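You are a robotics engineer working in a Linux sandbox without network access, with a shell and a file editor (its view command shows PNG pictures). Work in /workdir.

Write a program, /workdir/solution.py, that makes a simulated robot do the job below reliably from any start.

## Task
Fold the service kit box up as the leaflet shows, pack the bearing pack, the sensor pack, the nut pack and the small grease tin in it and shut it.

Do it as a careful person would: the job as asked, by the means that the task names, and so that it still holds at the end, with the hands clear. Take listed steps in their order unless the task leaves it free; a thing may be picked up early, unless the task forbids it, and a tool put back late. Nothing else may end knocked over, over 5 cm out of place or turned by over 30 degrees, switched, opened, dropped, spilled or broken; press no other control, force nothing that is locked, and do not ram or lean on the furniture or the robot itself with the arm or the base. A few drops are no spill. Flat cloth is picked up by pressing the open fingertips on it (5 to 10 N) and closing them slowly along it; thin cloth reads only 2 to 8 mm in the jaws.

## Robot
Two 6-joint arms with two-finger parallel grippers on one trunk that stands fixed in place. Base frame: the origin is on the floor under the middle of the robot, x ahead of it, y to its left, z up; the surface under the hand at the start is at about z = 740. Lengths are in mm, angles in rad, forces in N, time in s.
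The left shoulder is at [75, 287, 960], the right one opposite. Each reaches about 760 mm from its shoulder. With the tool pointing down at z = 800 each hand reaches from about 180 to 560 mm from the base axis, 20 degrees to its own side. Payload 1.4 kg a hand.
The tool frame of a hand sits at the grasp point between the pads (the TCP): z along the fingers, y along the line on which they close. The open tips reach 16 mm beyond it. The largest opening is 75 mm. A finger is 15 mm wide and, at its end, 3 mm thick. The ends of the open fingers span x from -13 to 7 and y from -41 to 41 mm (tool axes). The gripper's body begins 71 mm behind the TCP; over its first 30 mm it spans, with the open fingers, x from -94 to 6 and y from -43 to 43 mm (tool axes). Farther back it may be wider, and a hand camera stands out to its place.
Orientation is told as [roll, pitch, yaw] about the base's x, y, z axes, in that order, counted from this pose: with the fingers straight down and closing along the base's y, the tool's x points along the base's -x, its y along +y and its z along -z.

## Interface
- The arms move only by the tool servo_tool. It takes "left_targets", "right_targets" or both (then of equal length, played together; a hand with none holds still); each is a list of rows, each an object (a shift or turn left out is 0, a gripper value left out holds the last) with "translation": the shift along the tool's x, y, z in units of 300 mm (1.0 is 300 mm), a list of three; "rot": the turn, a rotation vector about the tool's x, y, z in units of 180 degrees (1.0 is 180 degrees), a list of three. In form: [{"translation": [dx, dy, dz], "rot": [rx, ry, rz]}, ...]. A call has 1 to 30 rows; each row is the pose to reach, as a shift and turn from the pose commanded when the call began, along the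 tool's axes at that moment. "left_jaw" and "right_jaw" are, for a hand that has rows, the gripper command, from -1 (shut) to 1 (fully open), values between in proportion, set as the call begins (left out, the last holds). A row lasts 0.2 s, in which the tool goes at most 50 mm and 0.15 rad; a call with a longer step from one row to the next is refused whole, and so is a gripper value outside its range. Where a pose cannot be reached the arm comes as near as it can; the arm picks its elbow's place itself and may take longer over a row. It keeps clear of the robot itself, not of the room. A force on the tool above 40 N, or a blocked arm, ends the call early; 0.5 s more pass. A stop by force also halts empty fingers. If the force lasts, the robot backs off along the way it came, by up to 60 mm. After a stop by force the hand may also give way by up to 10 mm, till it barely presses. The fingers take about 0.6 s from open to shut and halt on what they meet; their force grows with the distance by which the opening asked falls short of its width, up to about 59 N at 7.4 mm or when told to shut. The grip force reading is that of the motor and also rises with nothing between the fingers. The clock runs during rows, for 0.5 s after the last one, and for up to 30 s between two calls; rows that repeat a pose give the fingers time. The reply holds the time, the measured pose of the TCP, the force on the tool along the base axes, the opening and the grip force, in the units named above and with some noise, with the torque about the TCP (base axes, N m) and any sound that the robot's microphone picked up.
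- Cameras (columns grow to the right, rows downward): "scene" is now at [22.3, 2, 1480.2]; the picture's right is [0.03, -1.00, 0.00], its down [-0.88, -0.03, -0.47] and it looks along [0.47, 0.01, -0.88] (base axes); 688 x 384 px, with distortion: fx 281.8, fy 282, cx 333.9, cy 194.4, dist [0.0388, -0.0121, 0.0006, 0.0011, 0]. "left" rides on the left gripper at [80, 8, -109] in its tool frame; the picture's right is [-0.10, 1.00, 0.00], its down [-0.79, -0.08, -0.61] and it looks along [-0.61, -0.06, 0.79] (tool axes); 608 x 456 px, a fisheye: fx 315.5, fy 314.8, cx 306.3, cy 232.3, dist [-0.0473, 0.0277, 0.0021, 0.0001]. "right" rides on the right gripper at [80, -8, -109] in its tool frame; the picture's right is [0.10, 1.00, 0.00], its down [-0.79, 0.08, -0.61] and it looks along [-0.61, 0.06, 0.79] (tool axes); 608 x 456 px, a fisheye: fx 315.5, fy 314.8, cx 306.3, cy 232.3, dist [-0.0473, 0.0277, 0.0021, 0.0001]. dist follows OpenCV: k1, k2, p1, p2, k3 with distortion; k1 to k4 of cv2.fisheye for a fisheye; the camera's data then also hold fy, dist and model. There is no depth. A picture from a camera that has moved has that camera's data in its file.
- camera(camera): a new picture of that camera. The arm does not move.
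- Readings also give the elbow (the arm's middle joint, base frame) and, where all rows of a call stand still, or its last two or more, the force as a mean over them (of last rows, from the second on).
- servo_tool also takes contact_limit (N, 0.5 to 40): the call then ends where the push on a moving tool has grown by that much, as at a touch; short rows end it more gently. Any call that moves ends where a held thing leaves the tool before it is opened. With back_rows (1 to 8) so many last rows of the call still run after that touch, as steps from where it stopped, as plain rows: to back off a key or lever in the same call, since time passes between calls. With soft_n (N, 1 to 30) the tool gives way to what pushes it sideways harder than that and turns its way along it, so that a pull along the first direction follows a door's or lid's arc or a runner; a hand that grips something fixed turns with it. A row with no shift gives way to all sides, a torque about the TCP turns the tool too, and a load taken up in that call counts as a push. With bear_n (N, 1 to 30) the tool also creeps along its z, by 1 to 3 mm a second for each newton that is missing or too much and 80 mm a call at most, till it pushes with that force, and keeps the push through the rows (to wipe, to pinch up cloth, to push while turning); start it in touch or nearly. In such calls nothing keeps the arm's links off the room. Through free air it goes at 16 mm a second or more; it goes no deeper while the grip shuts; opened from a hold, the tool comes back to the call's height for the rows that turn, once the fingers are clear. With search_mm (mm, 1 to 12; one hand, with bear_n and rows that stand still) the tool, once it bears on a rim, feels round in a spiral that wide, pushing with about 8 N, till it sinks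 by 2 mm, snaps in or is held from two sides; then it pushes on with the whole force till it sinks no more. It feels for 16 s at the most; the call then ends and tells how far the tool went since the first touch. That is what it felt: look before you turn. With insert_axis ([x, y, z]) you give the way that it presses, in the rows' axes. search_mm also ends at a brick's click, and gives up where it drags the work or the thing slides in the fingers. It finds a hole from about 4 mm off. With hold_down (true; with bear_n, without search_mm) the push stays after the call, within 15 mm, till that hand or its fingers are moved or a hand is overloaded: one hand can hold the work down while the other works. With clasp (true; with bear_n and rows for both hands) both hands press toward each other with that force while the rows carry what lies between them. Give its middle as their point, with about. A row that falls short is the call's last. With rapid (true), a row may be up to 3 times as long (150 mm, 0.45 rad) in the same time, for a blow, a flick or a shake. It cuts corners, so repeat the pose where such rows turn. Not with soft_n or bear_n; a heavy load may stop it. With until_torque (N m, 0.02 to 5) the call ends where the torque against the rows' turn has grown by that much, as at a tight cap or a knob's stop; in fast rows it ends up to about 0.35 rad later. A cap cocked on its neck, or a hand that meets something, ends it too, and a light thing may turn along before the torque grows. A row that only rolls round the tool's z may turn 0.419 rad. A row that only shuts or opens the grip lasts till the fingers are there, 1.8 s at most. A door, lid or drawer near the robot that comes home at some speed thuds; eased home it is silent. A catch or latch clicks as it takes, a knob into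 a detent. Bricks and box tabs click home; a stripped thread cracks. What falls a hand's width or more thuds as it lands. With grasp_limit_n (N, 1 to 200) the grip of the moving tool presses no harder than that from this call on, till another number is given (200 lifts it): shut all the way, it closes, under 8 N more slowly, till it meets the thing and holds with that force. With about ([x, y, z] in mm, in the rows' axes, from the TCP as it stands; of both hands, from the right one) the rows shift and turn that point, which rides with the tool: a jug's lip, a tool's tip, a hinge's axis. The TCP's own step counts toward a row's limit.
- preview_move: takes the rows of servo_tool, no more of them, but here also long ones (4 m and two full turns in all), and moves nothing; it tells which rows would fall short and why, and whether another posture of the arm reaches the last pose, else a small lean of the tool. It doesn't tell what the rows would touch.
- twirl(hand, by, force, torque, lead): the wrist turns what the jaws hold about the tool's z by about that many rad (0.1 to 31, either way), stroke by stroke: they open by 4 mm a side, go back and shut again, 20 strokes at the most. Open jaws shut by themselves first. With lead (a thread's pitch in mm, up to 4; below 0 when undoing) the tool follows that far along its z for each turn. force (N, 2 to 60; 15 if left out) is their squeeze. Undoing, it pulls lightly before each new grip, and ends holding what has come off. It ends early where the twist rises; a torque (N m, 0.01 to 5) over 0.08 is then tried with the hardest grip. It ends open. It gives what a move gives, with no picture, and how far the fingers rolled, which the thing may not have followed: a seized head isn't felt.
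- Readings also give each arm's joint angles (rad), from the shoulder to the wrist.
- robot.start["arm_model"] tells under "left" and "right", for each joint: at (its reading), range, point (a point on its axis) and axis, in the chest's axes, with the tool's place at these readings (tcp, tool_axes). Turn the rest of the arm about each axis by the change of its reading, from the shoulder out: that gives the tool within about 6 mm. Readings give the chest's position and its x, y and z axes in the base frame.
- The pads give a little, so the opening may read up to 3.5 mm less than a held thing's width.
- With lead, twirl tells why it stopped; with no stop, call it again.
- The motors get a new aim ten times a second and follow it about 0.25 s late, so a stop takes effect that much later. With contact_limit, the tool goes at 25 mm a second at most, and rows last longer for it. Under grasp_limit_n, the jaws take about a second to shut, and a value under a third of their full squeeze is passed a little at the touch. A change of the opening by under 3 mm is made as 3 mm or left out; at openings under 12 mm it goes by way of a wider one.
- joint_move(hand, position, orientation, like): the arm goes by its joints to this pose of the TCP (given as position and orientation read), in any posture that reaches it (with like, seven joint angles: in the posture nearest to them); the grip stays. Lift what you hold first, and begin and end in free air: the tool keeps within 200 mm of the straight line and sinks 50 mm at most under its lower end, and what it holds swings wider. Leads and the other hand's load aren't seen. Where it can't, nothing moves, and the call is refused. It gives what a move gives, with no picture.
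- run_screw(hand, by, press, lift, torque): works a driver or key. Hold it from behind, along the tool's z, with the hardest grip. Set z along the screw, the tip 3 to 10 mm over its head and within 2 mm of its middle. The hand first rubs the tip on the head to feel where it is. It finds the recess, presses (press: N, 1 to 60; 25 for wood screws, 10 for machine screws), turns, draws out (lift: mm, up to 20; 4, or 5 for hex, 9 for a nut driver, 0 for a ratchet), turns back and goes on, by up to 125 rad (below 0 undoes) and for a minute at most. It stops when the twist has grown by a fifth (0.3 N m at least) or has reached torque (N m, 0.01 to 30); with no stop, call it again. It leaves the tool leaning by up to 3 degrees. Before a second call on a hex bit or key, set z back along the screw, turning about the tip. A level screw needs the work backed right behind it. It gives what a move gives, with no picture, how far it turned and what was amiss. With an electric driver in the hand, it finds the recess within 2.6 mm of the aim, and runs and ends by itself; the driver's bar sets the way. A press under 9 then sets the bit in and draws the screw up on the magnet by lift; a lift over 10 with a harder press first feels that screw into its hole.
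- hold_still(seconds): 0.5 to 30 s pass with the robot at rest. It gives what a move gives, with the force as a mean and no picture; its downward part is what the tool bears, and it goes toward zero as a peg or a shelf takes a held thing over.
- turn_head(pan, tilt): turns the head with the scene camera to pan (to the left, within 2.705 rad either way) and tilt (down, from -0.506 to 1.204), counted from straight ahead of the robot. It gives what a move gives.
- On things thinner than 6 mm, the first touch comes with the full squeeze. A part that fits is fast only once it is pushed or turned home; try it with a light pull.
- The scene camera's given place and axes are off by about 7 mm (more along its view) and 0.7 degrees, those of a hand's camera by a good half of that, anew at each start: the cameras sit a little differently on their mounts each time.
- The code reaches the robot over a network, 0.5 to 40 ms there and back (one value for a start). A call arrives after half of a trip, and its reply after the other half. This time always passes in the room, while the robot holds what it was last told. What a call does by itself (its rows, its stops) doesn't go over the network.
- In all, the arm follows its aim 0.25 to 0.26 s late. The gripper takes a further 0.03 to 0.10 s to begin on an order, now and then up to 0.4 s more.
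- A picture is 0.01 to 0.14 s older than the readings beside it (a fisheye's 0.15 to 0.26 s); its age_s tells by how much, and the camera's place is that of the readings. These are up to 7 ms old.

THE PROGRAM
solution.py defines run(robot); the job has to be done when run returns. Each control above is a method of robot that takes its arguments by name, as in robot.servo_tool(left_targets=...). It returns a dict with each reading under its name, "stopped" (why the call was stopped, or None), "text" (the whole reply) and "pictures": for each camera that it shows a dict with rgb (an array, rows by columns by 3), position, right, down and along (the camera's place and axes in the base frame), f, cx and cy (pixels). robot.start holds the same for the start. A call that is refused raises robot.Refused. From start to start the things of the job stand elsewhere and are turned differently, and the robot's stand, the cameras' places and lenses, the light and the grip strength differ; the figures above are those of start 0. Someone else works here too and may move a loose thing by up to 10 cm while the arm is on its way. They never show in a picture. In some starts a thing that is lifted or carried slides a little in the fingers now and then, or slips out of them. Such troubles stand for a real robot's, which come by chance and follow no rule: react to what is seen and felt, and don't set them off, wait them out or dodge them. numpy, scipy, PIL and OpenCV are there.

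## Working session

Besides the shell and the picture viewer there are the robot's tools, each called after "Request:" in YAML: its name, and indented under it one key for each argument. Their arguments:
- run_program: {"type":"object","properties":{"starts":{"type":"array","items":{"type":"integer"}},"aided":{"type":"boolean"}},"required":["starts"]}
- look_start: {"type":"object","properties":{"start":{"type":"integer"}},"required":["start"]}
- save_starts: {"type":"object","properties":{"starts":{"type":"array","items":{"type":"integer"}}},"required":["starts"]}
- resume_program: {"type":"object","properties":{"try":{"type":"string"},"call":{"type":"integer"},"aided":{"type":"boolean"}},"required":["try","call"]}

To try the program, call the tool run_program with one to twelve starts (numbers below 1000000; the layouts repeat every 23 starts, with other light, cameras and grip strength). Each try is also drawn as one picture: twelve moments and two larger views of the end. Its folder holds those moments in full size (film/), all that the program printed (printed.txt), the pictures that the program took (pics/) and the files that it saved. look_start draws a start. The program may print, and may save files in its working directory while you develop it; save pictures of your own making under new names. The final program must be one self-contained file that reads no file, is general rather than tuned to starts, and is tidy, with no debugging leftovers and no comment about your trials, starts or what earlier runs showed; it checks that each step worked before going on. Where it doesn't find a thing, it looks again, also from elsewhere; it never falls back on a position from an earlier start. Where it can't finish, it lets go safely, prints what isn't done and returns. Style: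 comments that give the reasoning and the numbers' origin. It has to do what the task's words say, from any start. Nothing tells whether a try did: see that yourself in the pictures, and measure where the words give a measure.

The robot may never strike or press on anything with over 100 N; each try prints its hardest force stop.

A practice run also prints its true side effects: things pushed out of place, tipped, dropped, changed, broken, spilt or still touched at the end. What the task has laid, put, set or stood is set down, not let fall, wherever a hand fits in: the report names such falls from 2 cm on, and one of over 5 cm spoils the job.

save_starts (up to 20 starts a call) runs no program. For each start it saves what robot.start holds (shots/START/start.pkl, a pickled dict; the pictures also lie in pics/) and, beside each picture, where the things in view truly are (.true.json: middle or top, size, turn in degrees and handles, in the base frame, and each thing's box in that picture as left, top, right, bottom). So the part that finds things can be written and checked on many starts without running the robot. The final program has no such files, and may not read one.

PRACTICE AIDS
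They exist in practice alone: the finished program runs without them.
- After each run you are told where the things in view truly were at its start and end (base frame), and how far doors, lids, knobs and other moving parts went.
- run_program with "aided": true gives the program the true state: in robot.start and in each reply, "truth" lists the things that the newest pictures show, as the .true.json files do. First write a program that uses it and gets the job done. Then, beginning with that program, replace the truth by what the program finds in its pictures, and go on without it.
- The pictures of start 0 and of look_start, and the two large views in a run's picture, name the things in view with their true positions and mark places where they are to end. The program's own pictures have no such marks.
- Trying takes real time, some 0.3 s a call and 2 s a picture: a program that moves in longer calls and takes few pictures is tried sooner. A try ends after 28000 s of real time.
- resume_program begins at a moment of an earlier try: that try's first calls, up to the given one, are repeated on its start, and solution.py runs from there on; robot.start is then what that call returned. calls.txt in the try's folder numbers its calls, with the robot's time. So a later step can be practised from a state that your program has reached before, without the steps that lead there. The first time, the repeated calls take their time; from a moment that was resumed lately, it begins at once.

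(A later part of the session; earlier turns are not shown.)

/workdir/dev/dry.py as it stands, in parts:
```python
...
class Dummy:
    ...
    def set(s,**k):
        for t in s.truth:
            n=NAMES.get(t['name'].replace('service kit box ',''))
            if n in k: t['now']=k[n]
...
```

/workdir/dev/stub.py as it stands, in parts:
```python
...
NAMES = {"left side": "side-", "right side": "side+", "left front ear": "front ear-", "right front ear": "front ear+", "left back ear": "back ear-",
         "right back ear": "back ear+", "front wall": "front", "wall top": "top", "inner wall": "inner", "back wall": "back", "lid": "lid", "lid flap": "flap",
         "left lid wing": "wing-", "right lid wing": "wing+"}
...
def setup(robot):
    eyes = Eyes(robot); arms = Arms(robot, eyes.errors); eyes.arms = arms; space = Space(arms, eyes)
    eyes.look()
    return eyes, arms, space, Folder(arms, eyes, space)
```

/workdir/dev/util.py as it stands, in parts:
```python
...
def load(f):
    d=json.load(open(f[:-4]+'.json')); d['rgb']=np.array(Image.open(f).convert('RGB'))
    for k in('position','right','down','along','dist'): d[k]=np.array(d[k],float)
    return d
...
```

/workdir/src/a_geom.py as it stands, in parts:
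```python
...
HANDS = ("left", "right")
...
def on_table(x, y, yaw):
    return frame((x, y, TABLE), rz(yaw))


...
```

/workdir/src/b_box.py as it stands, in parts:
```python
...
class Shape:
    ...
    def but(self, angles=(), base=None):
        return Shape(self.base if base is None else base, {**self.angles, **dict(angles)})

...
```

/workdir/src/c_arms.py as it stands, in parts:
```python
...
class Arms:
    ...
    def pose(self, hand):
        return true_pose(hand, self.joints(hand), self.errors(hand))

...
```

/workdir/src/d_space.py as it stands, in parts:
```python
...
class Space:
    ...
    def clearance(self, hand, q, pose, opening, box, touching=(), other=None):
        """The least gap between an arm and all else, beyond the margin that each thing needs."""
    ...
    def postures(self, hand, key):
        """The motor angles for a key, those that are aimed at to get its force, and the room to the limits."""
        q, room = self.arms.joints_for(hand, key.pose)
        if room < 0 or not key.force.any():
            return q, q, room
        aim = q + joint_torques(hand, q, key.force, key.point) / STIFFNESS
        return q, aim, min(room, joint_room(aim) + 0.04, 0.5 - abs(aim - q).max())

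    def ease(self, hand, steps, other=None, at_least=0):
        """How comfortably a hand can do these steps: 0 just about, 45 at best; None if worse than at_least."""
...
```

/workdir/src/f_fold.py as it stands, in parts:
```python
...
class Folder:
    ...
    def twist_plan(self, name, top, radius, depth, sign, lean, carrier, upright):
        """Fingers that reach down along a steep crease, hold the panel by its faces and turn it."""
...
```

```bash
cd /workdir; cat dev/mk.sh dev/cal_s1.py dev/stub.py dev/exp.py dev/t.py dev/dry.py
```

```text
cd /workdir; cat src/a_geom.py src/b_box.py src/c_arms.py src/d_space.py src/f_fold.py dev/cal_s1.py dev/stub.py dev/exp.py > solution.py
CAL={h:np.array(v) for h,v in {'left': [0.154, -2.482, 1.954, -0.735, 0.378, 4.941, -0.0, 0.185, 0.319, 1.209, 1.53, 0.0, 5.96, 2.284, -1.857, -0.671, -3.23, -0.31], 'right': [0.425, 1.3, -0.124, 7.8, 0.131, 0.583, -0.0, 0.077, -0.164, 1.321, 0.751, 0.0, 18.013, -1.716, -1.458, -0.724, -3.672, 0.85]}.items()}


import pickle
np.set_printoptions(precision=1, suppress=True, linewidth=170)
NAMES = {"left side": "side-", "right side": "side+", "left front ear": "front ear-", "right front ear": "front ear+", "left back ear": "back ear-",
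         "right back ear": "back ear+", "front wall": "front", "wall top": "top", "inner wall": "inner", "back wall": "back", "lid": "lid", "lid flap": "flap",
         "left lid wing": "wing-", "right lid wing": "wing+"}
SHORT = {n: "".join(w[0] for w in n.rstrip("+-").split()) + n[len(n.rstrip("+-")):] for n in CREASES}
SHORT["flap"] = "fl"; HIDDEN = {}


class Eyes:
    def __init__(self, robot):
        self.robot, self.truth = robot, {}
        self.box = Shape(np.eye(4), dict.fromkeys(CREASES, 0.0))
        self.take(robot.start)

    def errors(self, hand):
        return CAL[hand]

    def other_gaps(self, balls):
        return np.full(len(balls), 999.0)

    def take(self, reply, keep=False):
        for t in reply.get("truth", []):
            self.truth[t["name"].replace("service kit box ", "")] = t
        if "service kit box" in self.truth and not keep:
            t = self.truth["service kit box"]
            piv = [self.truth[n]["pivot"] for n in ("back wall", "front wall") if n in self.truth]
            self.box = Shape(on_table(*t["centre"][:2], np.radians(t["yaw"])), {v: self.truth[k]["now"] if k in self.truth else HIDDEN.get(v, 0.0) for k, v in NAMES.items()})

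    def look(self, camera="scene"):
        self.take(self.robot.camera(camera=camera))
        self.note("look")

    def note(self, tag, hand=None):
        self.take(self.arms.reply, True) if tag != "look" else None
        t = self.truth["service kit box"]
        o = f"{tag} {self.arms.reply['time_s']:.0f}s {t['centre'][0]:.0f},{t['centre'][1]:.0f},{t['yaw']:.0f},{t['tilt']}| " + " ".join(f"{SHORT[v]}={self.truth[k]['now']:.0f}" for k, v in NAMES.items() if k in self.truth and abs(self.truth[k]["now"]) > 1.5)
        if hand:
            B = inverse(self.box.base);k = self.arms.key[hand];r = self.arms.reply
            o += f" | {hand[0]} {apply(B @ self.arms.pose(hand), k.point)} want {apply(B @ k.pose, k.point)} rot {np.degrees(turn(B, rotvec(self.arms.pose(hand)[:3, :3] @ k.pose[:3, :3].T)))} F {turn(B, r[hand + '_contact_force'])} w {r[hand + '_opening']} {r[hand + '_gripper_force']}"
        print(o)


def setup(robot):
    eyes = Eyes(robot); arms = Arms(robot, eyes.errors); eyes.arms = arms; space = Space(arms, eyes)
    eyes.look()
    return eyes, arms, space, Folder(arms, eyes, space)
HIDDEN.update({"side+": 80, "side-": 80})
def run(robot, d=None):
    eyes, arms, space, f = setup(robot)
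    def did(**k):
        if d: d.set(**k)
        eyes.look()
    f.roll(); HIDDEN.update({"side+": 90, "side-": 90}); did(front=90, top=90, inner=90, **{"side+": 90, "side-": 90})
    if d: f.pinch_up("flap", 43); did(flap=17)
    f.lift("flap", 43)
    f.sweep("back", 90); did(back=52)
    for s in "-+":
        b = eyes.box.angles["back"]
        f.twist("wing" + s, 145, -34, "back", (b, 65, 78, 88)); did(**{"wing" + s: 84})
    f.fold_flap(); did(flap=83, back=40)
    f.shut(); did()
from dry import *
d=Dummy()
d.set(**{'side-':80,'side+':80,"back ear-":88, "back ear+":88, "front ear-":88, "front ear+":81,"front":42,"inner":27})
for t in d.truth:
    if t['name']=='service kit box': t['centre']=[394,69,742];t['yaw']=-1
print([t['name'] for t in d.truth if 'box' in t['name']])
t=time.time();run(d,d);print(time.time()-t)
"""Dry run of solution.py against a kinematic dummy robot."""
import sys,json,pickle,time,numpy as np
G={};exec(open('/workdir/solution.py').read(),G);globals().update({k:v for k,v in G.items() if not k.startswith('__')})
class Dummy:
    Refused=Exception
    def __init__(s,n=1):
        s.start=pickle.load(open(f'/workdir/shots/{n}/start.pkl','rb'));t=json.load(open(f'/workdir/shots/{n}/pics/000_scene.true.json'))
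        s.truth=t['things'] if isinstance(t,dict) else t;s.start['truth']=s.truth;s.r=dict(s.start,stopped=None);s.T={h:read_pose(s.r,h) for h in HANDS};s.n=0
    def set(s,**k):
        for t in s.truth:
            n=NAMES.get(t['name'].replace('service kit box ',''))
            if n in k: t['now']=k[n]
    def servo_tool(s,**k):
        s.n+=1;s.r=dict(s.r)
        for h in HANDS:
            if h+'_targets' in k:
                r=k[h+'_targets'][-1];s.T[h]=s.T[h]@frame(np.array(r['translation'])*300,rotation(np.array(r['rot'])*np.pi));n=len(k[h+'_targets'])
                s.r[h+'_position']=s.T[h][:3,3];s.r[h+'_orientation']=Rotation.from_matrix(s.T[h][:3,:3]@DOWN).as_euler('xyz')
                if h+'_jaw' in k: s.r[h+'_opening']=(k[h+'_jaw']+1)*37.5
        s.r['time_s']+=n*.2+.5;return s.r
    def hold_still(s,seconds): s.r['time_s']+=seconds;return s.r
    def camera(s,camera): return dict(truth=s.truth)
```

```bash
cd /workdir; python3 -c "
import json
for n in (1,0,5):
    t=json.load(open(f'shots/{n}/pics/000_scene.true.json'))
    t=t['things'] if isinstance(t,dict) else t
    print([x['name'] for x in t])
print(json.dumps(t[:3])[:1500])
"; cat dev/rig.py | head -60; cat dev/fit0.py dev/tips.py dev/util.py
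```

```text
['service kit box', 'bearing pack', 'service kit box inside', 'sensor pack', 'nut pack', 'small grease tin', 'service kit box left side', 'service kit box left front ear', 'service kit box left back ear', 'service kit box front wall', 'service kit box wall top', 'service kit box back wall', 'service kit box inner wall', 'service kit box left lid wing', 'service kit box right side', 'service kit box right front ear']
['service kit box', 'bearing pack', 'service kit box inside', 'sensor pack', 'nut pack', 'small grease tin', 'service kit box left side', 'service kit box left front ear', 'service kit box left back ear', 'service kit box front wall', 'service kit box wall top', 'service kit box inner wall', 'service kit box back wall', 'service kit box left lid wing', 'service kit box lid', 'service kit box right side']
['service kit box', 'bearing pack', 'service kit box inside', 'sensor pack', 'nut pack', 'small grease tin', 'service kit box left front ear', 'service kit box left side', 'service kit box front wall', 'service kit box wall top', 'service kit box inner wall', 'service kit box left back ear', 'service kit box back wall', 'service kit box right front ear', 'service kit box right side', 'service kit box left lid wing']
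[{"name": "service kit box", "centre": [427.0, 171.0, 741.0], "size": [183.0, 153.0, 3.0], "yaw": -10.0, "tilt": 0, "foot_top_z": [740.0, 743.0], "box": [270, 188, 331, 237]}, {"name": "bearing pack", "centre": [500.0, -257.0, 749.0], "size": [40.0, 66.0, 18.0], "yaw": 83.0, "tilt": 0, "foot_top_z": [740.0, 758.0], "box": [419, 194, 434, 214]}, {"name": "service kit box inside", "top": [428.0, 173.0, 743.0], "size": [156.0, 116.0], "yaw": -10.0}]
import pickle
np.set_printoptions(precision=1,suppress=True,linewidth=170)
MOUNT={'left':frame((79.8,8.1,-109.1),Rot.from_matrix([[-.0977,-.7872,-.6089],[.9952,-.0774,-.0595],[0,-.6118,.791]]).as_matrix()),
       'right':frame((80.1,-7.4,-108.6),Rot.from_matrix([[.0975,-.7871,-.6091],[.9952,.0768,.06],[0,-.612,.7908]]).as_matrix())}
def small(x): return frame(x[:3],rotation(np.asarray(x[3:6])/200))
def gravity(hand,q):
    L=links(hand,q);t=np.zeros(6);mom=np.zeros(3);tot=0
    for j,c,m,ax in((5,(70,0,0),.9,L[5][:3,0]*SIGN[hand]),(4,(0,0,0),0,-L[4][:3,2]*SIGN[hand]),(3,(40,0,0),.5,L[3][:3,1]),(2,(120,0,50),1.,L[2][:3,1]),(1,(0,0,130),1.2,L[1][:3,1])):
        mom=mom+m*apply(L[j],c);tot+=m;a=mom-tot*L[j][:3,3]
        t[j]=9.81e-3*(ax[1]*a[0]-ax[0]*a[1])
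    return t
def true_pose(hand,q,x):
    S=frame((60,-300*SIGN[hand],960))
    return S@small(x[12:18])@inverse(S)@fk(hand,q+(x[:6]+gravity(hand,q)*x[6:12])/100)
FRICTION=np.array([.004,.009,.008,.006,.004,.006])
STIFF=np.array([80,80,80,10,10,10.])
def jacobian(hand,q,point):
    L=links(hand,q);s=SIGN[hand];A=np.array([s*L[0][:3,2],L[1][:3,1],L[2][:3,1],L[3][:3,1],-s*L[4][:3,2],s*L[5][:3,0]]);p=apply(L[6],point)
    return np.cross(A,[p-T[:3,3] for T in L[:6]]).T,A.T
def pose_of(r,h): return frame(r[h+'_position'],Rot.from_euler('xyz',r[h+'_orientation']).as_matrix()@DOWN)
class Rig:
    def __init__(s,robot,cal):
        s.robot=robot;s.cal=cal;s.r=robot.start;s.cmd={h:pose_of(s.r,h) for h in HANDS};s.truth={};s.note(s.r);s.log=[]
        s.aim={h:s.pose(h) for h in HANDS};s.push={h:np.zeros(6) for h in HANDS};s.klog=[]
    def note(s,r):
        if 'left_position' in r: s.r=r
        for t in r.get('truth',[]): s.truth[t['name'].replace('service kit box ','')]=t
    def q(s,h): return ik(h,pose_of(s.r,h))[0]
    def pose(s,h): return true_pose(h,s.q(h),s.cal[h])
    def joints_for(s,h,T):
        W=T
        for i in range(4):
            q,m=ik(h,W);W=W@inverse(true_pose(h,q,s.cal[h]))@T
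        return ik(h,W)
    def move(s,speed=100,hold=1,jaws={},joint=False,force={},point={},torque={},**kw):
        paths={h:kw.pop(h) for h in HANDS if h in kw}
        paths={h:[s.aim[h]]+(list(p) if isinstance(p,list) else [p]) for h,p in paths.items()}
        n=max(len(p) for p in paths.values());Q={h:[] for h in paths}
        for h,p in paths.items():
            p+= [p[-1]]*(n-len(p))
            m=min(s.joints_for(h,T)[1] for T in p[1:])
            if m<0.02: print('MARGIN',h,m,s.joints_for(h,p[-1])[0].round(2).tolist())
        for i in range(n-1):
            k=1
            for h,p in paths.items():
                a,b=p[i],p[i+1];ang=np.linalg.norm(rotvec(a[:3,:3].T@b[:3,:3]))
                if joint: ang=max(ang,abs(s.joints_for(h,a)[0]-s.joints_for(h,b)[0]).sum()*.8)
                k=max(k,int(np.ceil(max(np.linalg.norm(a[:3,3]-b[:3,3])/(speed*.2),ang/min(.12,speed*.002)))))
            for h,p in paths.items():
                qa,qb=s.joints_for(h,p[i])[0],s.joints_for(h,p[i+1])[0]
                Q[h]+=[qa+(qb-qa)*(j+1)/k if joint else s.joints_for(h,blend(p[i],p[i+1],(j+1)/k))[0] for j in range(k)]
        P={}
        for h in paths:
            prev=s.joints_for(h,s.aim[h])[0];f=np.clip(ik(h,s.cmd[h])[0]-prev-s.push[h],-FRICTION,FRICTION);P[h]=[]
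            F=np.array(force.get(h,(0,0,0)),float);p0=s.push[h]
            for i,q in enumerate(Q[h]+[Q[h][-1]]*max(hold,4 if len(Q[h])<3 else 0)):
                Fi=F if F.ndim==1 else np.array([np.interp(i+1,np.linspace(0,len(Q[h]),len(F)),F[:,k]) for k in range(3)])
                Jv,Jw=jacobian(h,q,point.get(h,(0,0,16)));want=(Jv.T@Fi/1000+Jw.T@np.array(torque.get(h,(0,0,0)),float))/STIFF;e=want-s.push[h];s.push[h]=s.push[h]+e*min(1,.03/(abs(e).max()+1e-9))
                f=np.clip(f+(q-prev)*3,-FRICTION,FRICTION);prev=q;P[h].append(fk(h,q+f+s.push[h]))
            s.aim[h]=paths[h][-1]
from util import *
from kin import *
from scipy.optimize import least_squares,minimize
from scipy.ndimage import map_coordinates
HALF=[(0,-183),(35,-183),(35,-185),(70,-185),(70,-183),(88,-183),(88,-134),(90,-131),(134,-131),(142,-112),(142.5,-73),(142.5,73),(142,112),(134,130),(94,130),(87,131),(87,133),(101,139),(115,155),(126,180),(126,250),(87,265),(87,270.4),(82,270.4),(72,314),(0,314)]
def outline(H,step=4):
    P=np.array(list(H)+[(-x,y) for x,y in H[::-1][1:-1]],float);pts=[];N=[]
    for a,b in zip(P,np.roll(P,-1,0)):
        L=np.linalg.norm(b-a)
        if L<8: continue
        n=int(L/step);t=(b-a)/L
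        for s in np.linspace(3,L-3,n): pts.append(a+t*s);N.append([t[1],-t[0]])
    return np.array(pts),np.array(N)
def cardness(rgb):
    f=cv2.GaussianBlur(rgb.astype(np.float32),(0,0),0.7)
    c=np.clip((f[...,0]-f[...,1]*0.9)/(f[...,0]+f[...,1]+1)*8,-1,1)
    dark=cv2.dilate((f.max(2)<85).astype(np.uint8),np.ones((5,5)))>0
    return c,dark
def samp(im,uv,o=1): return map_coordinates(im,[uv[...,1],uv[...,0]],order=o,cval=0)
def delta(x,c): return frame(c+x[:3])@frame(R=rotation(x[3:]/200))@frame(-c)
def fit(p,T,B,piv,H=HALF):
    c,dark=cardness(p['rgb']);c=c*~dark
    P,N=outline(H)
    W=lambda Q,z:apply(B,np.c_[Q,z+0*Q[:,0]])
    x=np.zeros(6)
    for sg in(12,5,2):
        cb=cv2.GaussianBlur(c,(0,0),sg);I=W(P-N*sg*1.2,2);O=W(P+N*sg*1.2,2)
        f=lambda x:-(samp(cb,proj(p,delta(x,piv)@T,I))-samp(cb,proj(p,delta(x,piv)@T,O))).mean()+2e-4*(x[:3]**2).sum()+2e-5*(x[3:]**2).sum()
        x=minimize(f,x,method='Powell',options=dict(xtol=0.05,ftol=1e-4)).x
    f3=cv2.GaussianBlur(p['rgb'].astype(np.float32),(0,0),0.6);g=f3[...,0]-f3[...,1]
    for it in range(4):
        C=delta(x,piv)@T;cam=apply(inverse(B),C[:3,3])
        z=np.where(((cam[:2]-P)*N).sum(1)>0,0,3.)
        X=W(P,z);uv=proj(p,C,X);t=proj(p,C,W(P+N[:,::-1]*[1,-1]*.1,z))-uv;n=t[:,::-1]*[1,-1];n/=np.linalg.norm(n,axis=1)[:,None]
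        n*=np.sign(((proj(p,C,W(P+N*.1,z))-uv)*n).sum(1))[:,None]
        s=np.arange(-6,6.01,0.25);U=uv[:,None]+s[None,:,None]*n[:,None]
        G=-np.gradient(samp(g,U,3),axis=1)*4;k=G.argmax(1)
        ok=(G.max(1)>12)&(samp(dark*1.,U).max(1)==0)&(U.min((1,2))>2)&(U[...,0].max(1)<605)&(U[...,1].max(1)<453)&(k>0)&(k<48)
        tg=uv+s[k][:,None]*n
        r=least_squares(lambda x:((proj(p,delta(x,piv)@T,X[ok])-tg[ok])*n[ok]).sum(1),x,loss='cauchy',f_scale=0.7);x=r.x
    return delta(x,piv)@T,x,np.median(np.abs(r.fun)),ok,tg,z
if __name__=='__main__':
    tp=json.load(open('../truth_pose.json'));B=boxT(*tp[1])
    log=pickle.load(open('../runs/006_start1/log.pkl','rb'));out=[];tv=[]
    for h,Tc,r in log[1:]:
        p=r['pictures'][h];T=pose(p);piv=np.array(r[h+'_position'])
        C,x,e,ok,tg,z=fit(p,T,B,piv)
        print(h,x[:3].round(1),np.degrees(x[3:]/200).round(1),round(e,2),ok.sum())
        out.append((h,r,C,e,ok.sum()))
        im=topview(p,C,B,s=3).astype(float);im[im.max(2)<80]=np.nan;tv.append(im.astype(np.float16)) if e<0.8 and len(tv)<14 else 0
    pickle.dump(out,open('cal1.pkl','wb'))
    m=np.nan_to_num(np.nanmedian(np.array(tv).astype(np.float32),0)).astype(np.uint8).copy()
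    Q=np.array(list(HALF)+[(-x,y) for x,y in HALF[::-1]],float)
    cv2.polylines(m,[np.int32(np.c_[350-Q[:,1],170-Q[:,0]]*3)],True,(255,0,255),1)
    Image.fromarray(m).save('../pics/m1.png')
from util import *
from kin import *
from scipy.optimize import least_squares
from scipy.ndimage import map_coordinates
def samp(im,uv,o=1): return map_coordinates(im,[uv[...,1],uv[...,0]],order=o,mode='nearest')
ZK=np.array([16,0,-15,-30,-45.])
def model(par,g=37.5):
    t=par[:5];xs=par[5:9];P=[];Tn=[]
    for sg in(-1,1):
        poly=[(6,g+t[i],ZK[i]) for i in range(4,-1,-1)]+[(6,g,16)]+[(xs[i],g,ZK[i]) for i in range(4)]
        poly=np.array(poly)*[1,sg,1]
        for k,(a,b) in enumerate(zip(poly[:-1],poly[1:])):
            for s in (np.linspace(.1,.9,5) if k!=4 else [.4,.45,.5,.55,.6]): P.append(a+s*(b-a));Tn.append(unit(b-a)*sg)
    return np.array(P),np.array(Tn)
def mount(x): return frame(x[:3],rotation(x[3:]/200))
par=np.array([2.3,5.5,9,15,22,-6,-16,-27,-38.])
D=[]
for s in range(26):
  d=pickle.load(open(f'../shots/{s}/start.pkl','rb'))
  for h in HANDS:
    p=d['pictures'][h];W=frame(d[h+'_position'],Rot.from_euler('xyz',d[h+'_orientation']).as_matrix()@DOWN)
    D.append(dict(p=p,M=inverse(W)@pose(p),g=cv2.GaussianBlur(p['rgb'].max(2).astype(np.float32),(0,0),.7),x=np.zeros(6),h=h))
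def geo(d,par):
    P,Tn=model(par);C=d['M']@mount(d['x']);uv=proj(d['p'],C,P);t=proj(d['p'],C,P+Tn*.1)-uv;t/=np.linalg.norm(t,axis=1)[:,None]
    return uv,np.c_[-t[:,1],t[:,0]]
for d in D:
    uv,n=geo(d,par);g=np.log(d['g']+10);best=-1e9
    sh=np.stack(np.meshgrid(np.arange(-24,25,2),np.arange(-24,25,2)),-1).reshape(-1,1,2)
    for k in(.95,1,1.05):
        u=(uv-uv.mean(0))*k+uv.mean(0);sc=(samp(g,u+sh+3*n)-samp(g,u+sh-3*n)).mean(1)
        if sc.max()>best: best=sc.max();tg=u+sh[sc.argmax()]
    d['x']=least_squares(lambda x:np.r_[(proj(d['p'],d['M']@mount(x),model(par)[0])-tg).ravel()/5,x/[3,3,3,1,1,1]],np.zeros(6)).x
for it in range(8):
    A=[];b=[]
    for d in D:
        uv,n=geo(d,par);s=np.arange(-5,5.01,.1);G=np.gradient(samp(d['g'],uv[:,None]+s[None,:,None]*n[:,None],3),axis=1);tg=uv+s[G.argmax(1)][:,None]*n
        f=lambda x,par:np.r_[((proj(d['p'],d['M']@mount(x),model(par)[0])-tg)*n).sum(1),x/[3,3,3,1,1,1]*1.0]
        r=least_squares(f,d['x'],args=(par,),loss='soft_l1',f_scale=.7);d['x']=r.x;r0=f(r.x,par);w=1/np.sqrt(1+(r0/.7)**2);d['e']=np.median(abs(r0))
        Jx=np.stack([(f(r.x+e*1e-3,par)-r0)/1e-3 for e in np.eye(6)],1)*w[:,None];Jp=np.stack([(f(r.x,par+e*1e-3)-r0)/1e-3 for e in np.eye(9)],1)*w[:,None]
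        A.append(Jp-Jx@np.linalg.lstsq(Jx,Jp,rcond=None)[0]);b.append(r0*w)
    par-=np.linalg.lstsq(np.vstack(A),np.concatenate(b),rcond=None)[0]
    print(par,np.median([d['e'] for d in D]),max(d['e'] for d in D))
for h in HANDS:
    X=np.array([d['x'] for d in D if d['h']==h]);print(h,X.mean(0),X.std(0));np.set_printoptions(precision=4);print(np.mean([d['M'] for d in D if d['h']==h],0))
print(D[2]['x'],D[3]['x'])
import json,glob,numpy as np,cv2,pickle
from PIL import Image
from scipy.spatial.transform import Rotation as Rot
np.set_printoptions(precision=2,suppress=True,linewidth=170)
def load(f):
    d=json.load(open(f[:-4]+'.json')); d['rgb']=np.array(Image.open(f).convert('RGB'))
    for k in('position','right','down','along','dist'): d[k]=np.array(d[k],float)
    return d
def pose(p):
    R=np.stack([p['right'],p['down'],p['along']],1); U,_,V=np.linalg.svd(R)
    T=np.eye(4);T[:3,:3]=U@V;T[:3,3]=p['position'];return T
def proj(p,T,X):
    c=(X-T[:3,3])@T[:3,:3]; d=p['dist']
    if p['model']=='fisheye':
        r=np.hypot(c[...,0],c[...,1])+1e-9; th=np.arctan2(r,c[...,2]); t2=th*th
        k=th*(1+t2*(d[0]+t2*(d[1]+t2*(d[2]+t2*d[3]))))/r
        return np.stack([p['cx']+p['f']*k*c[...,0],p['cy']+p['fy']*k*c[...,1]],-1)
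    x=c[...,0]/c[...,2];y=c[...,1]/c[...,2];r2=x*x+y*y;k=1+r2*(d[0]+r2*(d[1]+r2*d[4]))
    return np.stack([p['cx']+p['f']*(x*k+2*d[2]*x*y+d[3]*(r2+2*x*x)),p['cy']+p['fy']*(y*k+d[2]*(r2+2*y*y)+2*d[3]*x*y)],-1)
def boxT(x,y,a,z=740):
    T=np.eye(4);T[:3,:3]=Rot.from_euler('z',a).as_matrix();T[:3,3]=x,y,z;return T
def topview(p,T,B,z=3,s=2,xr=(-170,170),yr=(-220,350)):
    xs=np.arange(xr[1],xr[0],-1/s);ys=np.arange(yr[1],yr[0],-1/s)
    X,Y=np.meshgrid(xs,ys,indexing='ij');P=np.stack([X,Y,0*X+z],-1)@B[:3,:3].T+B[:3,3]
    uv=proj(p,T,P).astype(np.float32)
    return cv2.remap(p['rgb'],uv[...,0],uv[...,1],cv2.INTER_CUBIC)
def montage(ims,n,out):
    ims=[Image.fromarray(i) if isinstance(i,np.ndarray) else i for i in ims]
    w=max(i.width for i in ims);h=max(i.height for i in ims)
    M=Image.new('RGB',(w*n,h*((len(ims)+n-1)//n)))
    for i,im in enumerate(ims): M.paste(im,(w*(i%n),h*(i//n)))
    M.save(out)
```

```bash
cd /workdir; grep -rhoE "service kit box [a-z ]+" shots/*/pics/*.true.json | sort | uniq -c; ls runs/046_start1 runs/039_start1; tail -5 runs/039_start1/printed.txt; grep -n "flap" -r runs/*/printed.txt | head -3
```

```text
     78 service kit box back wall
     75 service kit box front wall
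     75 service kit box inner wall
     78 service kit box inside
     78 service kit box left back ear
     75 service kit box left front ear
     63 service kit box left lid wing
     78 service kit box left side
     24 service kit box lid
      9 service kit box lid flap
     18 service kit box right back ear
     57 service kit box right front ear
      3 service kit box right lid wing
     72 service kit box right side
     75 service kit box wall top
runs/039_start1:
calls.txt
film
film.png
pics
printed.txt
solution.py

runs/046_start1:
calls.txt
film
film.png
pics
printed.txt
solution.py
right joints allow a turn about the tool's z of: [1.222, -2.793]
chest position: [-0.1, -0.2, 960.1]
chest axes: [[1.0, 0.0, 0.0003], [0.0, 1.0, 0.0002], [-0.0003, -0.0002, 1.0]]
head pan, tilt: [0.044, 1.147]
look t=479 box [394.0, 69.0, 742.0] -1.0 0 | s-=80 s+=82 fe-=88 fe+=85 be-=88 be+=87 f=68 t=3 i=76
runs/004_start0/printed.txt:52:[{"name": "service kit box", "centre": [415.0, 151.0, 741.0], "size": [183.0, 153.0, 3.0], "yaw": 14.0, "tilt": 0, "foot_top_z": [740.0, 743.0]}, {"name": "bearing pack", "centre": [307.0, -151.0, 749.0], "size": [40.0, 66.0, 18.0], "yaw": -67.0, "tilt": 0, "foot_top_z": [740.0, 758.0]}, {"name": "service kit box inside", "top": [415.0, 153.0, 743.0], "size": [156.0, 116.0], "yaw": 14.0}, {"name": "sensor pack", "centre": [399.0, -339.0, 749.0], "size": [36.0, 70.0, 18.0], "yaw": 152.0, "tilt": 0, "foot_top_z": [740.0, 758.0]}, {"name": "nut pack", "centre": [581.0, -71.0, 749.0], "size": [40.0, 56.0, 18.0], "yaw": 156.0, "tilt": 0, "foot_top_z": [740.0, 758.0]}, {"name": "small grease tin", "centre": [476.0, -195.0, 749.0], "size": [43.0, 43.0, 18.0], "yaw": 170.0, "tilt": 0, "foot_top_z": [740.0, 758.0]}, {"name": "service kit box left lid wing",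 "centre": [262.0, 320.0, 741.0], "handles": [[244.0, 328.0, 741.0]], "moves": "turns", "axis": [-0.25, 0.97, 0.0], "pivot": [281.0, 322.0, 741.0], "now": 0.0, "shut_open": [90.0, 0.0]}, {"name": "service kit box lid", "centre": [366.0, 344.0, 741.0], "moves": "turns", "axis": [0.97, 0.25, 0.0], "pivot": [384.0, 274.0, 741.0], "now": 0.0, "shut_open": [90.0, 0.0]}, {"name": "service kit box lid flap", "centre": [343.0, 433.0, 741.0], "handles": [[339.0, 447.0, 741.0]], "moves": "turns", "axis": [0.97, 0.25, 0.0], "pivot": [348.0, 413.0, 741.0], "now": 0.0, "shut_open": [90.0, 0.0]}, {"name": "service kit box left back ear", "centre": [277.0, 220.0, 741.0], "handles": [[281.0, 244.0, 741.0]], "moves": "turns", "axis": [0.97, 0.25, 0.0], "pivot": [283.0, 192.0, 741.0], "now": 0.0, "shut_open": [90.0, 0.0]}, {"name": "service kit box back wall", "centre": [390.0, 250.0, 741.0], "moves": "turns", "axis": [0.97, 0.25, 0.0], "pivot": [396.0, 225.0, 741.0], "now": -0.0, "shut_open": [90.0, 0.0]}, {"name": "service kit box right lid wing", "centre": [468.0, 373.0, 741.0], "handles": [[480.0, 389.0, 741.0]], "moves": "turns", "axis": [0.25, -0.97, 0.0], "pivot": [450.0, 366.0, 741.0], "now": 0.0, "shut_open": [90.0, 0.0]}, {"name": "service kit box left side", "centre": [302.0, 122.0, 741.0], "moves": "turns", "axis": [-0.25, 0.97, 0.0], "pivot": [327.0, 128.0, 741.0], "now": 0.0, "shut_open": [90.0, 0.0]}, {"name": "service kit box right back ear", "centre": [503.0, 279.0, 741.0], "handles": [[494.0, 299.0, 741.0]], "moves": "turns", "axis": [0.97, 0.25, 0.0], "pivot": [511.0, 251.0, 741.0], "now": 0.0, "shut_open": [90.0, 0.0]}, {"name": "service kit box right side", "centre": [529.0, 180.0, 741.0], "moves": "turns", "axis": [0.25, -0.97, 0.0], "pivot": [504.0, 174.0, 741.0], "now":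 0.0, "shut_open": [90.0, 0.0]}, {"name": "service kit box left front ear", "centre": [328.0, 22.0, 741.0], "handles": [[343.0, 3.0, 741.0]], "moves": "turns", "axis": [-0.97, -0.25, 0.0], "pivot": [320.0, 51.0, 741.0], "now": -0.0, "shut_open": [90.0, 0.0]}]
runs/031_start1/printed.txt:18:pinch ['flap', '43', '0', '1', '0', '30']
runs/033_start1/printed.txt:4:flap 14 3 -9 30 [0.0 d3.7 w39.0 g9] [0.1 d3.8 w32.0 g16] [0.0 d0.9 w31.8 g16] [0.0 d-0.3 w4.3 g6]
```

```bash
cd /workdir; ls runs/046_start1/pics | head; tail -12 runs/046_start1/printed.txt | cut -c1-220; python3 - <<'E'
import re
s=open('dev/dry.py').read()
s=s.replace("""    def set(s,**k):
""","""    def set(s,**k):
        have=[t['name'] for t in s.truth]
        s.truth+=[dict(name='service kit box '+n,now=0.,pivot=[0,0,0]) for n in NAMES if 'service kit box '+n not in have]
""")
open('dev/dry.py','w').write(s)
E
sh dev/mk.sh; cd dev; python3 t.py 2>&1 | tail -30
```

```text
168_scene.json
168_scene.png
169_scene.json
169_scene.png
  File "solution.py", line 990, in run
    arms.move(20, rest=4, **{hand: k(lean, 10, F)}); eyes.note(f"{lean} {F} {odd(arms.reply)}", hand)
    ~~~~~~~~~^^^^^^^^^^^^^^^^^^^^^^^^^^^^^^^^^^^^^^
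  File "solution.py", line 458, in move
    return self.play_rows(rows, jaws, grip, rest)
           ~~~~~~~~~~~~~~^^^^^^^^^^^^^^^^^^^^^^^^
  File "solution.py", line 500, in play_rows
    raise Trouble("stop")  # DEV
    ^^^^^^^^^^^^^^^^^^^^^
<run_path>.Trouble: stop
['service kit box', 'service kit box inside', 'service kit box left side', 'service kit box left front ear', 'service kit box left back ear', 'service kit box front wall', 'service kit box wall top', 'service kit box back wall', 'service kit box inner wall', 'service kit box left lid wing', 'service kit box right side', 'service kit box right front ear', 'service kit box right back ear', 'service kit box lid', 'service kit box lid flap', 'service kit box right lid wing']
look 0s 394,69,-1,0| s-=80 s+=80 fe-=88 fe+=81 be-=88 be+=88 f=42 i=27
holder left (0, 102) [ 0.2 -0.4 -0.9] 42 worker [40, -1] 10
seat 25 34s 394,69,-1,0| s-=80 s+=80 fe-=88 fe+=81 be-=88 be+=88 f=42 i=27 | r [  38.1 -102.6  -29.9] want [ 69.1 -73.2  54.1] rot [-6.7  7.9 -0.2] F [ 0.2 -0.8 -0.3] w 0.0 0.1
seat 29 35s 394,69,-1,0| s-=80 s+=80 fe-=88 fe+=81 be-=88 be+=88 f=42 i=27 | r [  31.9 -107.9  -42.1] want [ 69.1 -73.2  54.1] rot [-7.8  9.1 -0.2] F [ 0.2 -0.8 -0.3] w 0.0 0.1
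seat 33 36s 394,69,-1,0| s-=80 s+=80 fe-=88 fe+=81 be-=88 be+=88 f=42 i=27 | r [  25.4 -113.5  -54.1] want [ 69.1 -73.2  54.1] rot [-8.9 10.3 -0.2] F [ 0.2 -0.8 -0.3] w 0.0 0.1
seat 37 38s 394,69,-1,0| s-=80 s+=80 fe-=88 fe+=81 be-=88 be+=88 f=42 i=27 | r [  18.6 -119.3  -65.7] want [ 69.1 -73.2  54.1] rot [-10.   11.4  -0.2] F [ 0.2 -0.8 -0.3] w 0.0 0.1
seat 41 40s 394,69,-1,0| s-=80 s+=80 fe-=88 fe+=81 be-=88 be+=88 f=42 i=27 | r [  11.6 -125.3  -77.1] want [ 69.1 -73.2  54.1] rot [-11.1  12.6  -0.2] F [ 0.2 -0.8 -0.3] w 0.0 0.1
look 48s 394,69,-1,0| s-=90 s+=90 fe-=88 fe+=81 be-=88 be+=88 f=90 t=90 i=90
pinch left ['flap', '43', '0', '1', '0', '38']
held 75s 394,69,-1,0| s-=90 s+=90 fe-=88 fe+=81 be-=88 be+=88 f=90 t=90 i=90 | l [ -3.3 222.9 -62. ] want [ -0.  265.4   1.5] rot [-12.9  -2.4   4.9] F [-0.4 -1.  -0.7] w 0.0 0.1
look 80s 394,69,-1,0| s-=90 s+=90 fe-=88 fe+=81 be-=88 be+=88 f=90 t=90 i=90 fl=17
holder right (0, 35) [ 0.2  0.4 -0.9] 33 worker ['back', 90, 0, [0.1, -0.2, -1.0]] 28
held 113s 394,69,-1,0| s-=90 s+=90 fe-=88 fe+=81 be-=88 be+=88 f=90 t=90 i=90 fl=17 | l [  3.2  73.4 205.7] want [  0.   80.  205.1] rot [-1.  -0.3 -0.1] F [-0.4 -1.  -0.7] w 0.0 0.1
look 121s 394,69,-1,0| s-=90 s+=90 fe-=88 fe+=81 be-=88 be+=88 f=90 t=90 i=90 b=52 fl=17
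Traceback (most recent call last):
  File "/workdir/dev/t.py", line 7, in <module>
    t=time.time();run(d,d);print(time.time()-t)
                  ~~~^^^^^
  File "<string>", line 1078, in run
  File "<string>", line 908, in twist
  File "<string>", line 838, in two_handed
  File "<string>", line 835, in with_holder
Trouble: the two hands find no room to work together
```

```bash
cd /workdir/dev; cat > t3.py <<'E'
from dry import *
d=Dummy()
d.set(**{'side-':90,'side+':90,"back ear-":88, "back ear+":88, "front ear-":88, "front ear+":81,"front":90,"inner":90,"top":90,"back":52,"flap":17})
for t in d.truth:
    if t['name']=='service kit box': t['centre']=[394,69,742];t['yaw']=-1
eyes, arms, space, f = setup(d)
def why(hand,steps,other=None):
    o=[]
    for st in steps:
        q,aim,room=space.postures(hand,st.key)
        c=space.clearance(hand,q,st.key.pose,st.opening,st.box,st.touching,other) if room>-0.1 else np.nan
        o.append(f"{room*100:.0f}/{c:.0f}")
    return ' '.join(o)
if __name__=='__main__':
  for s in '-+':
    for hand in HANDS:
      for up in (52,78,88):
        for sign in (1,-1):
            st=f.twist_plan('wing'+s,145,33,-34,sign,0,'back',up)
            print(s,hand,up,sign,st[1].key.pose[:3,3],st[1].key.pose[:3,2],why(hand,st))
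E
python3 t3.py
```

```text
look 0s 394,69,-1,0| s-=90 s+=90 fe-=88 fe+=81 be-=88 be+=88 f=90 t=90 i=90 b=52 fl=17
- left 52 1 [277.2 253.8 877.3] [-0.  -0.6 -0.8] 38/13 60/-8 60/-8 60/-8 61/-8 61/-8 61/-8 61/-5 33/-9 -15/nan 61/-7 61/-7 61/-7 38/-6
- left 52 -1 [277.2 253.8 877.3] [-0.  -0.6 -0.8] -52/nan -68/nan -68/nan -68/nan -89/nan -32/nan 14/11 57/3 58/-9 57/-8 35/7 35/7 35/7 21/13
- left 78 1 [277.1 247.3 880.3] [-0.  -0.2 -1. ] 45/13 64/-6 57/-8 57/-8 57/-8 57/-8 56/-8 14/-5 -34/nan -78/nan 36/-7 58/8 58/8 39/26
- left 78 -1 [277.1 247.3 880.3] [-0.  -0.2 -1. ] -104/nan -98/nan -63/nan -63/nan -14/nan 33/18 56/11 55/3 53/-9 52/-8 56/7 58/25 58/26 39/26
- left 88 1 [277.  244.6 880.7] [-0. -0. -1.] 43/15 62/-1 48/-8 48/-8 49/-8 49/-8 37/-8 -11/nan -54/nan -98/nan 16/-7 52/19 52/19 35/24
- left 88 -1 [277.  244.6 880.7] [-0. -0. -1.] -81/nan -80/nan -40/nan -40/nan 6/24 49/18 47/11 45/3 43/-9 42/-8 46/7 54/25 54/26 35/24
- right 52 1 [277.2 253.8 877.3] [-0.  -0.6 -0.8] -311/nan -275/nan -275/nan -275/nan -277/nan -278/nan -278/nan -277/nan -275/nan -273/nan -278/nan -278/nan -278/nan -314/nan
- right 52 -1 [277.2 253.8 877.3] [-0.  -0.6 -0.8] -291/nan -254/nan -254/nan -254/nan -238/nan -228/nan -266/nan -235/nan -249/nan -268/nan -254/nan -254/nan -254/nan -289/nan
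- right 78 1 [277.1 247.3 880.3] [-0.  -0.2 -1. ] -179/nan -155/nan -111/nan -111/nan -114/nan -116/nan -116/nan -115/nan -112/nan -109/nan -116/nan -170/nan -170/nan -196/nan
- right 78 -1 [277.1 247.3 880.3] [-0.  -0.2 -1. ] -157/nan -130/nan -86/nan -86/nan -65/nan -85/nan -109/nan -71/nan -77/nan -101/nan -89/nan -149/nan -149/nan -173/nan
- right 88 1 [277.  244.6 880.7] [-0. -0. -1.] -132/nan -117/nan -49/nan -49/nan -52/nan -54/nan -54/nan -53/nan -50/nan -46/nan -54/nan -134/nan -134/nan -150/nan
- right 88 -1 [277.  244.6 880.7] [-0. -0. -1.] -105/nan -90/nan 4/27 4/24 -28/nan -76/nan -91/nan -42/nan 5/-9 -38/nan -68/nan -106/nan -106/nan -124/nan
+ left 52 1 [517.2 249.7 877.3] [-0.  -0.6 -0.8] -83/nan -91/nan -91/nan -91/nan -47/nan 0/-8 41/-8 40/-5 39/-9 38/-8 41/-7 41/-7 41/-7 22/-6
+ left 52 -1 [517.2 249.7 877.3] [-0.  -0.6 -0.8] -28/nan 10/27 10/27 10/24 14/24 23/18 32/11 33/3 -12/nan -55/nan 37/7 37/7 37/7 17/13
+ left 78 1 [517.1 243.1 880.3] [-0.  -0.2 -1. ] -106/nan -104/nan -88/nan -88/nan -85/nan -42/nan 6/-8 35/-5 34/-9 33/-8 27/-7 39/8 39/8 22/26
+ left 78 -1 [517.1 243.1 880.3] [-0.  -0.2 -1. ] -27/nan 13/24 -16/nan -16/nan -26/nan 5/18 18/11 30/3 27/-9 -13/nan 24/7 33/25 33/26 15/26
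+ left 88 1 [517.  240.4 880.7] [-0. -0. -1.] -97/nan -96/nan -75/nan -75/nan -98/nan -55/nan -12/nan 25/-5 23/-9 22/-8 14/-7 35/19 35/19 17/24
+ left 88 -1 [517.  240.4 880.7] [-0. -0. -1.] -31/nan 9/24 -41/nan -41/nan -44/nan -37/nan -2/11 15/3 27/-9 -5/-8 8/7 28/25 28/26 10/24
+ right 52 1 [517.2 249.7 877.3] [-0.  -0.6 -0.8] -365/nan -331/nan -331/nan -331/nan -334/nan -337/nan -340/nan -342/nan -343/nan -343/nan -341/nan -341/nan -341/nan -374/nan
+ right 52 -1 [517.2 249.7 877.3] [-0.  -0.6 -0.8] -406/nan -373/nan -373/nan -373/nan -354/nan -333/nan -311/nan -308/nan -326/nan -286/nan -303/nan -303/nan -303/nan -338/nan
+ right 78 1 [517.1 243.1 880.3] [-0.  -0.2 -1. ] -241/nan -222/nan -179/nan -179/nan -182/nan -187/nan -190/nan -193/nan -195/nan -195/nan -192/nan -244/nan -244/nan -263/nan
+ right 78 -1 [517.1 243.1 880.3] [-0.  -0.2 -1. ] -290/nan -272/nan -232/nan -232/nan -207/nan -178/nan -151/nan -152/nan -188/nan -166/nan -141/nan -192/nan -192/nan -213/nan
+ right 88 1 [517.  240.4 880.7] [-0. -0. -1.] -201/nan -188/nan -127/nan -127/nan -131/nan -135/nan -139/nan -142/nan -144/nan -144/nan -141/nan -212/nan -212/nan -226/nan
+ right 88 -1 [517.  240.4 880.7] [-0. -0. -1.] -252/nan -240/nan -184/nan -184/nan -159/nan -129/nan -99/nan -91/nan -126/nan -118/nan -87/nan -153/nan -153/nan -169/nan
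```

```bash
cd /workdir/dev; cat > t4.py <<'E'
from t3 import *
import itertools
for s in '-+':
  for start,top in ((0,150),(0,110),(60,150)):
    eyes.box=eyes.box.but({'wing'+s:start})
    res=[]
    for hand in ('left',):
      for up,sign,lean,depth,rad in itertools.product((20,35,52,70,88),(1,-1),(-48,-36,-24,-12,0,12,24,36,48),(-42,-30,-10),(22,32)):
            st=f.twist_plan('wing'+s,top,rad,depth,sign,lean,'back',up)
            e=space.ease(hand,st[1:])
            if e is not None: res.append((round(e),up,sign,lean,depth,rad))
    print(s,start,top,len(res),sorted(res)[::-1][:8])
  eyes.box=eyes.box.but({'wing'+s:87})
E
time python3 t4.py
```

```text
look 0s 394,69,-1,0| s-=90 s+=90 fe-=88 fe+=81 be-=88 be+=88 f=90 t=90 i=90 b=52 fl=17
- 0 150 0 []
- 0 110 1 [(29, 52, 1, -12, -42, 32)]
- 60 150 0 []
+ 0 150 0 []
+ 0 110 1 [(2, 52, -1, 0, -42, 32)]
+ 60 150 0 []
real	0m13.836s
user	0m13.901s
sys	0m0.060s
```

```bash
cd /workdir/dev; cat > t4.py <<'E'
from t3 import *
import itertools
def both(hand,steps):
    r=c=99
    for st in steps:
        q,aim,room=space.postures(hand,st.key);r=min(r,room*100)
        if r<0: return None
    for st in steps:
        c=min(c,space.clearance(hand,space.postures(hand,st.key)[0],st.key.pose,st.opening,st.box,st.touching))
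    return round(r),round(c)
b0=eyes.box
for pose in ((394,69,0),(350,20,0),(394,-30,0),(394,69,25)):
 eyes.box=b0.but(base=on_table(pose[0],pose[1],np.radians(pose[2])))
 for s in '-+':
  for start,top in ((0,146),(58,146)):
    eyes.box=eyes.box.but({'wing'+s:start})
    res=[]
    for hand in HANDS:
      for up,sign,lean,depth,rad in itertools.product((20,35,52,70,88),(1,-1),(-48,-36,-24,-12,0,12,24,36,48),(-42,),(26,34)):
            st=f.twist_plan('wing'+s,top,rad,depth,sign,lean,'back',up)
            e=both(hand,st[1:])
            if e is not None: res.append((min(e[0],3*e[1]+12),e,hand[0],up,sign,lean,depth,rad))
    print(pose,s,start,top,len(res),[r[1:] for r in sorted(res)[::-1][:3]])
  eyes.box=eyes.box.but({'wing'+s:87})
E
time python3 t4.py
```

```text
look 0s 394,69,-1,0| s-=90 s+=90 fe-=88 fe+=81 be-=88 be+=88 f=90 t=90 i=90 b=52 fl=17
(394, 69, 0) - 0 146 18 [((13, -16), 'l', 35, 1, 12, -42, 26), ((14, -17), 'l', 35, 1, 12, -42, 34), ((11, -28), 'l', 20, 1, 0, -42, 26)]
(394, 69, 0) - 58 146 38 [((32, 0), 'l', 88, -1, 0, -42, 34), ((14, 0), 'l', 70, -1, 0, -42, 34), ((34, -1), 'l', 88, -1, 0, -42, 26)]
(394, 69, 0) + 0 146 0 []
(394, 69, 0) + 58 146 12 [((15, -1), 'l', 52, 1, -12, -42, 34), ((13, -3), 'l', 35, 1, -12, -42, 34), ((16, -4), 'l', 52, 1, -12, -42, 26)]
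(350, 20, 0) - 0 146 26 [((2, -15), 'r', 88, 1, -36, -42, 34), ((1, -15), 'r', 88, 1, -36, -42, 26), ((27, -33), 'l', 35, 1, 12, -42, 26)]
(350, 20, 0) - 58 146 68 [((44, 0), 'l', 70, -1, 0, -42, 34), ((33, 0), 'l', 88, -1, 0, -42, 34), ((23, 0), 'l', 52, -1, 0, -42, 34)]
(350, 20, 0) + 0 146 1 [((1, -1), 'l', 88, -1, -12, -42, 34)]
(350, 20, 0) + 58 146 27 [((20, -3), 'l', 35, 1, -12, -42, 34), ((3, -1), 'l', 88, -1, 0, -42, 26), ((2, -1), 'l', 52, 1, -12, -42, 34)]
(394, -30, 0) - 0 146 13 [((7, -1), 'r', 88, 1, -12, -42, 34), ((20, -5), 'r', 88, 1, -24, -42, 34), ((21, -6), 'r', 88, 1, -24, -42, 26)]
(394, -30, 0) - 58 146 56 [((51, 0), 'l', 70, -1, 0, -42, 34), ((42, 0), 'l', 52, -1, 0, -42, 34), ((28, 0), 'l', 88, -1, 0, -42, 34)]
(394, -30, 0) + 0 146 0 []
(394, -30, 0) + 58 146 10 [((3, -3), 'l', 35, 1, -12, -42, 34), ((16, -5), 'l', 20, 1, -24, -42, 34), ((5, -5), 'l', 35, 1, -24, -42, 34)]
(394, 69, 25) - 0 146 29 [((1, -15), 'l', 88, -1, -12, -42, 34), ((19, -16), 'l', 88, -1, 0, -42, 26), ((23, -21), 'l', 88, -1, 0, -42, 34)]
(394, 69, 25) - 58 146 58 [((54, 0), 'l', 70, -1, 0, -42, 34), ((40, 0), 'l', 52, -1, 0, -42, 34), ((34, 0), 'l', 88, -1, 0, -42, 34)]
(394, 69, 25) + 0 146 20 [((30, -1), 'l', 88, -1, -12, -42, 34), ((22, -1), 'l', 70, -1, 0, -42, 34), ((19, -1), 'l', 70, -1, 0, -42, 26)]
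(394, 69, 25) + 58 146 36 [((22, 0), 'l', 70, -1, 0, -42, 34), ((14, 0), 'l', 88, -1, 0, -42, 34), ((30, -1), 'l', 88, -1, -12, -42, 34)]
real	0m24.468s
user	0m24.634s
sys	0m0.032s
```

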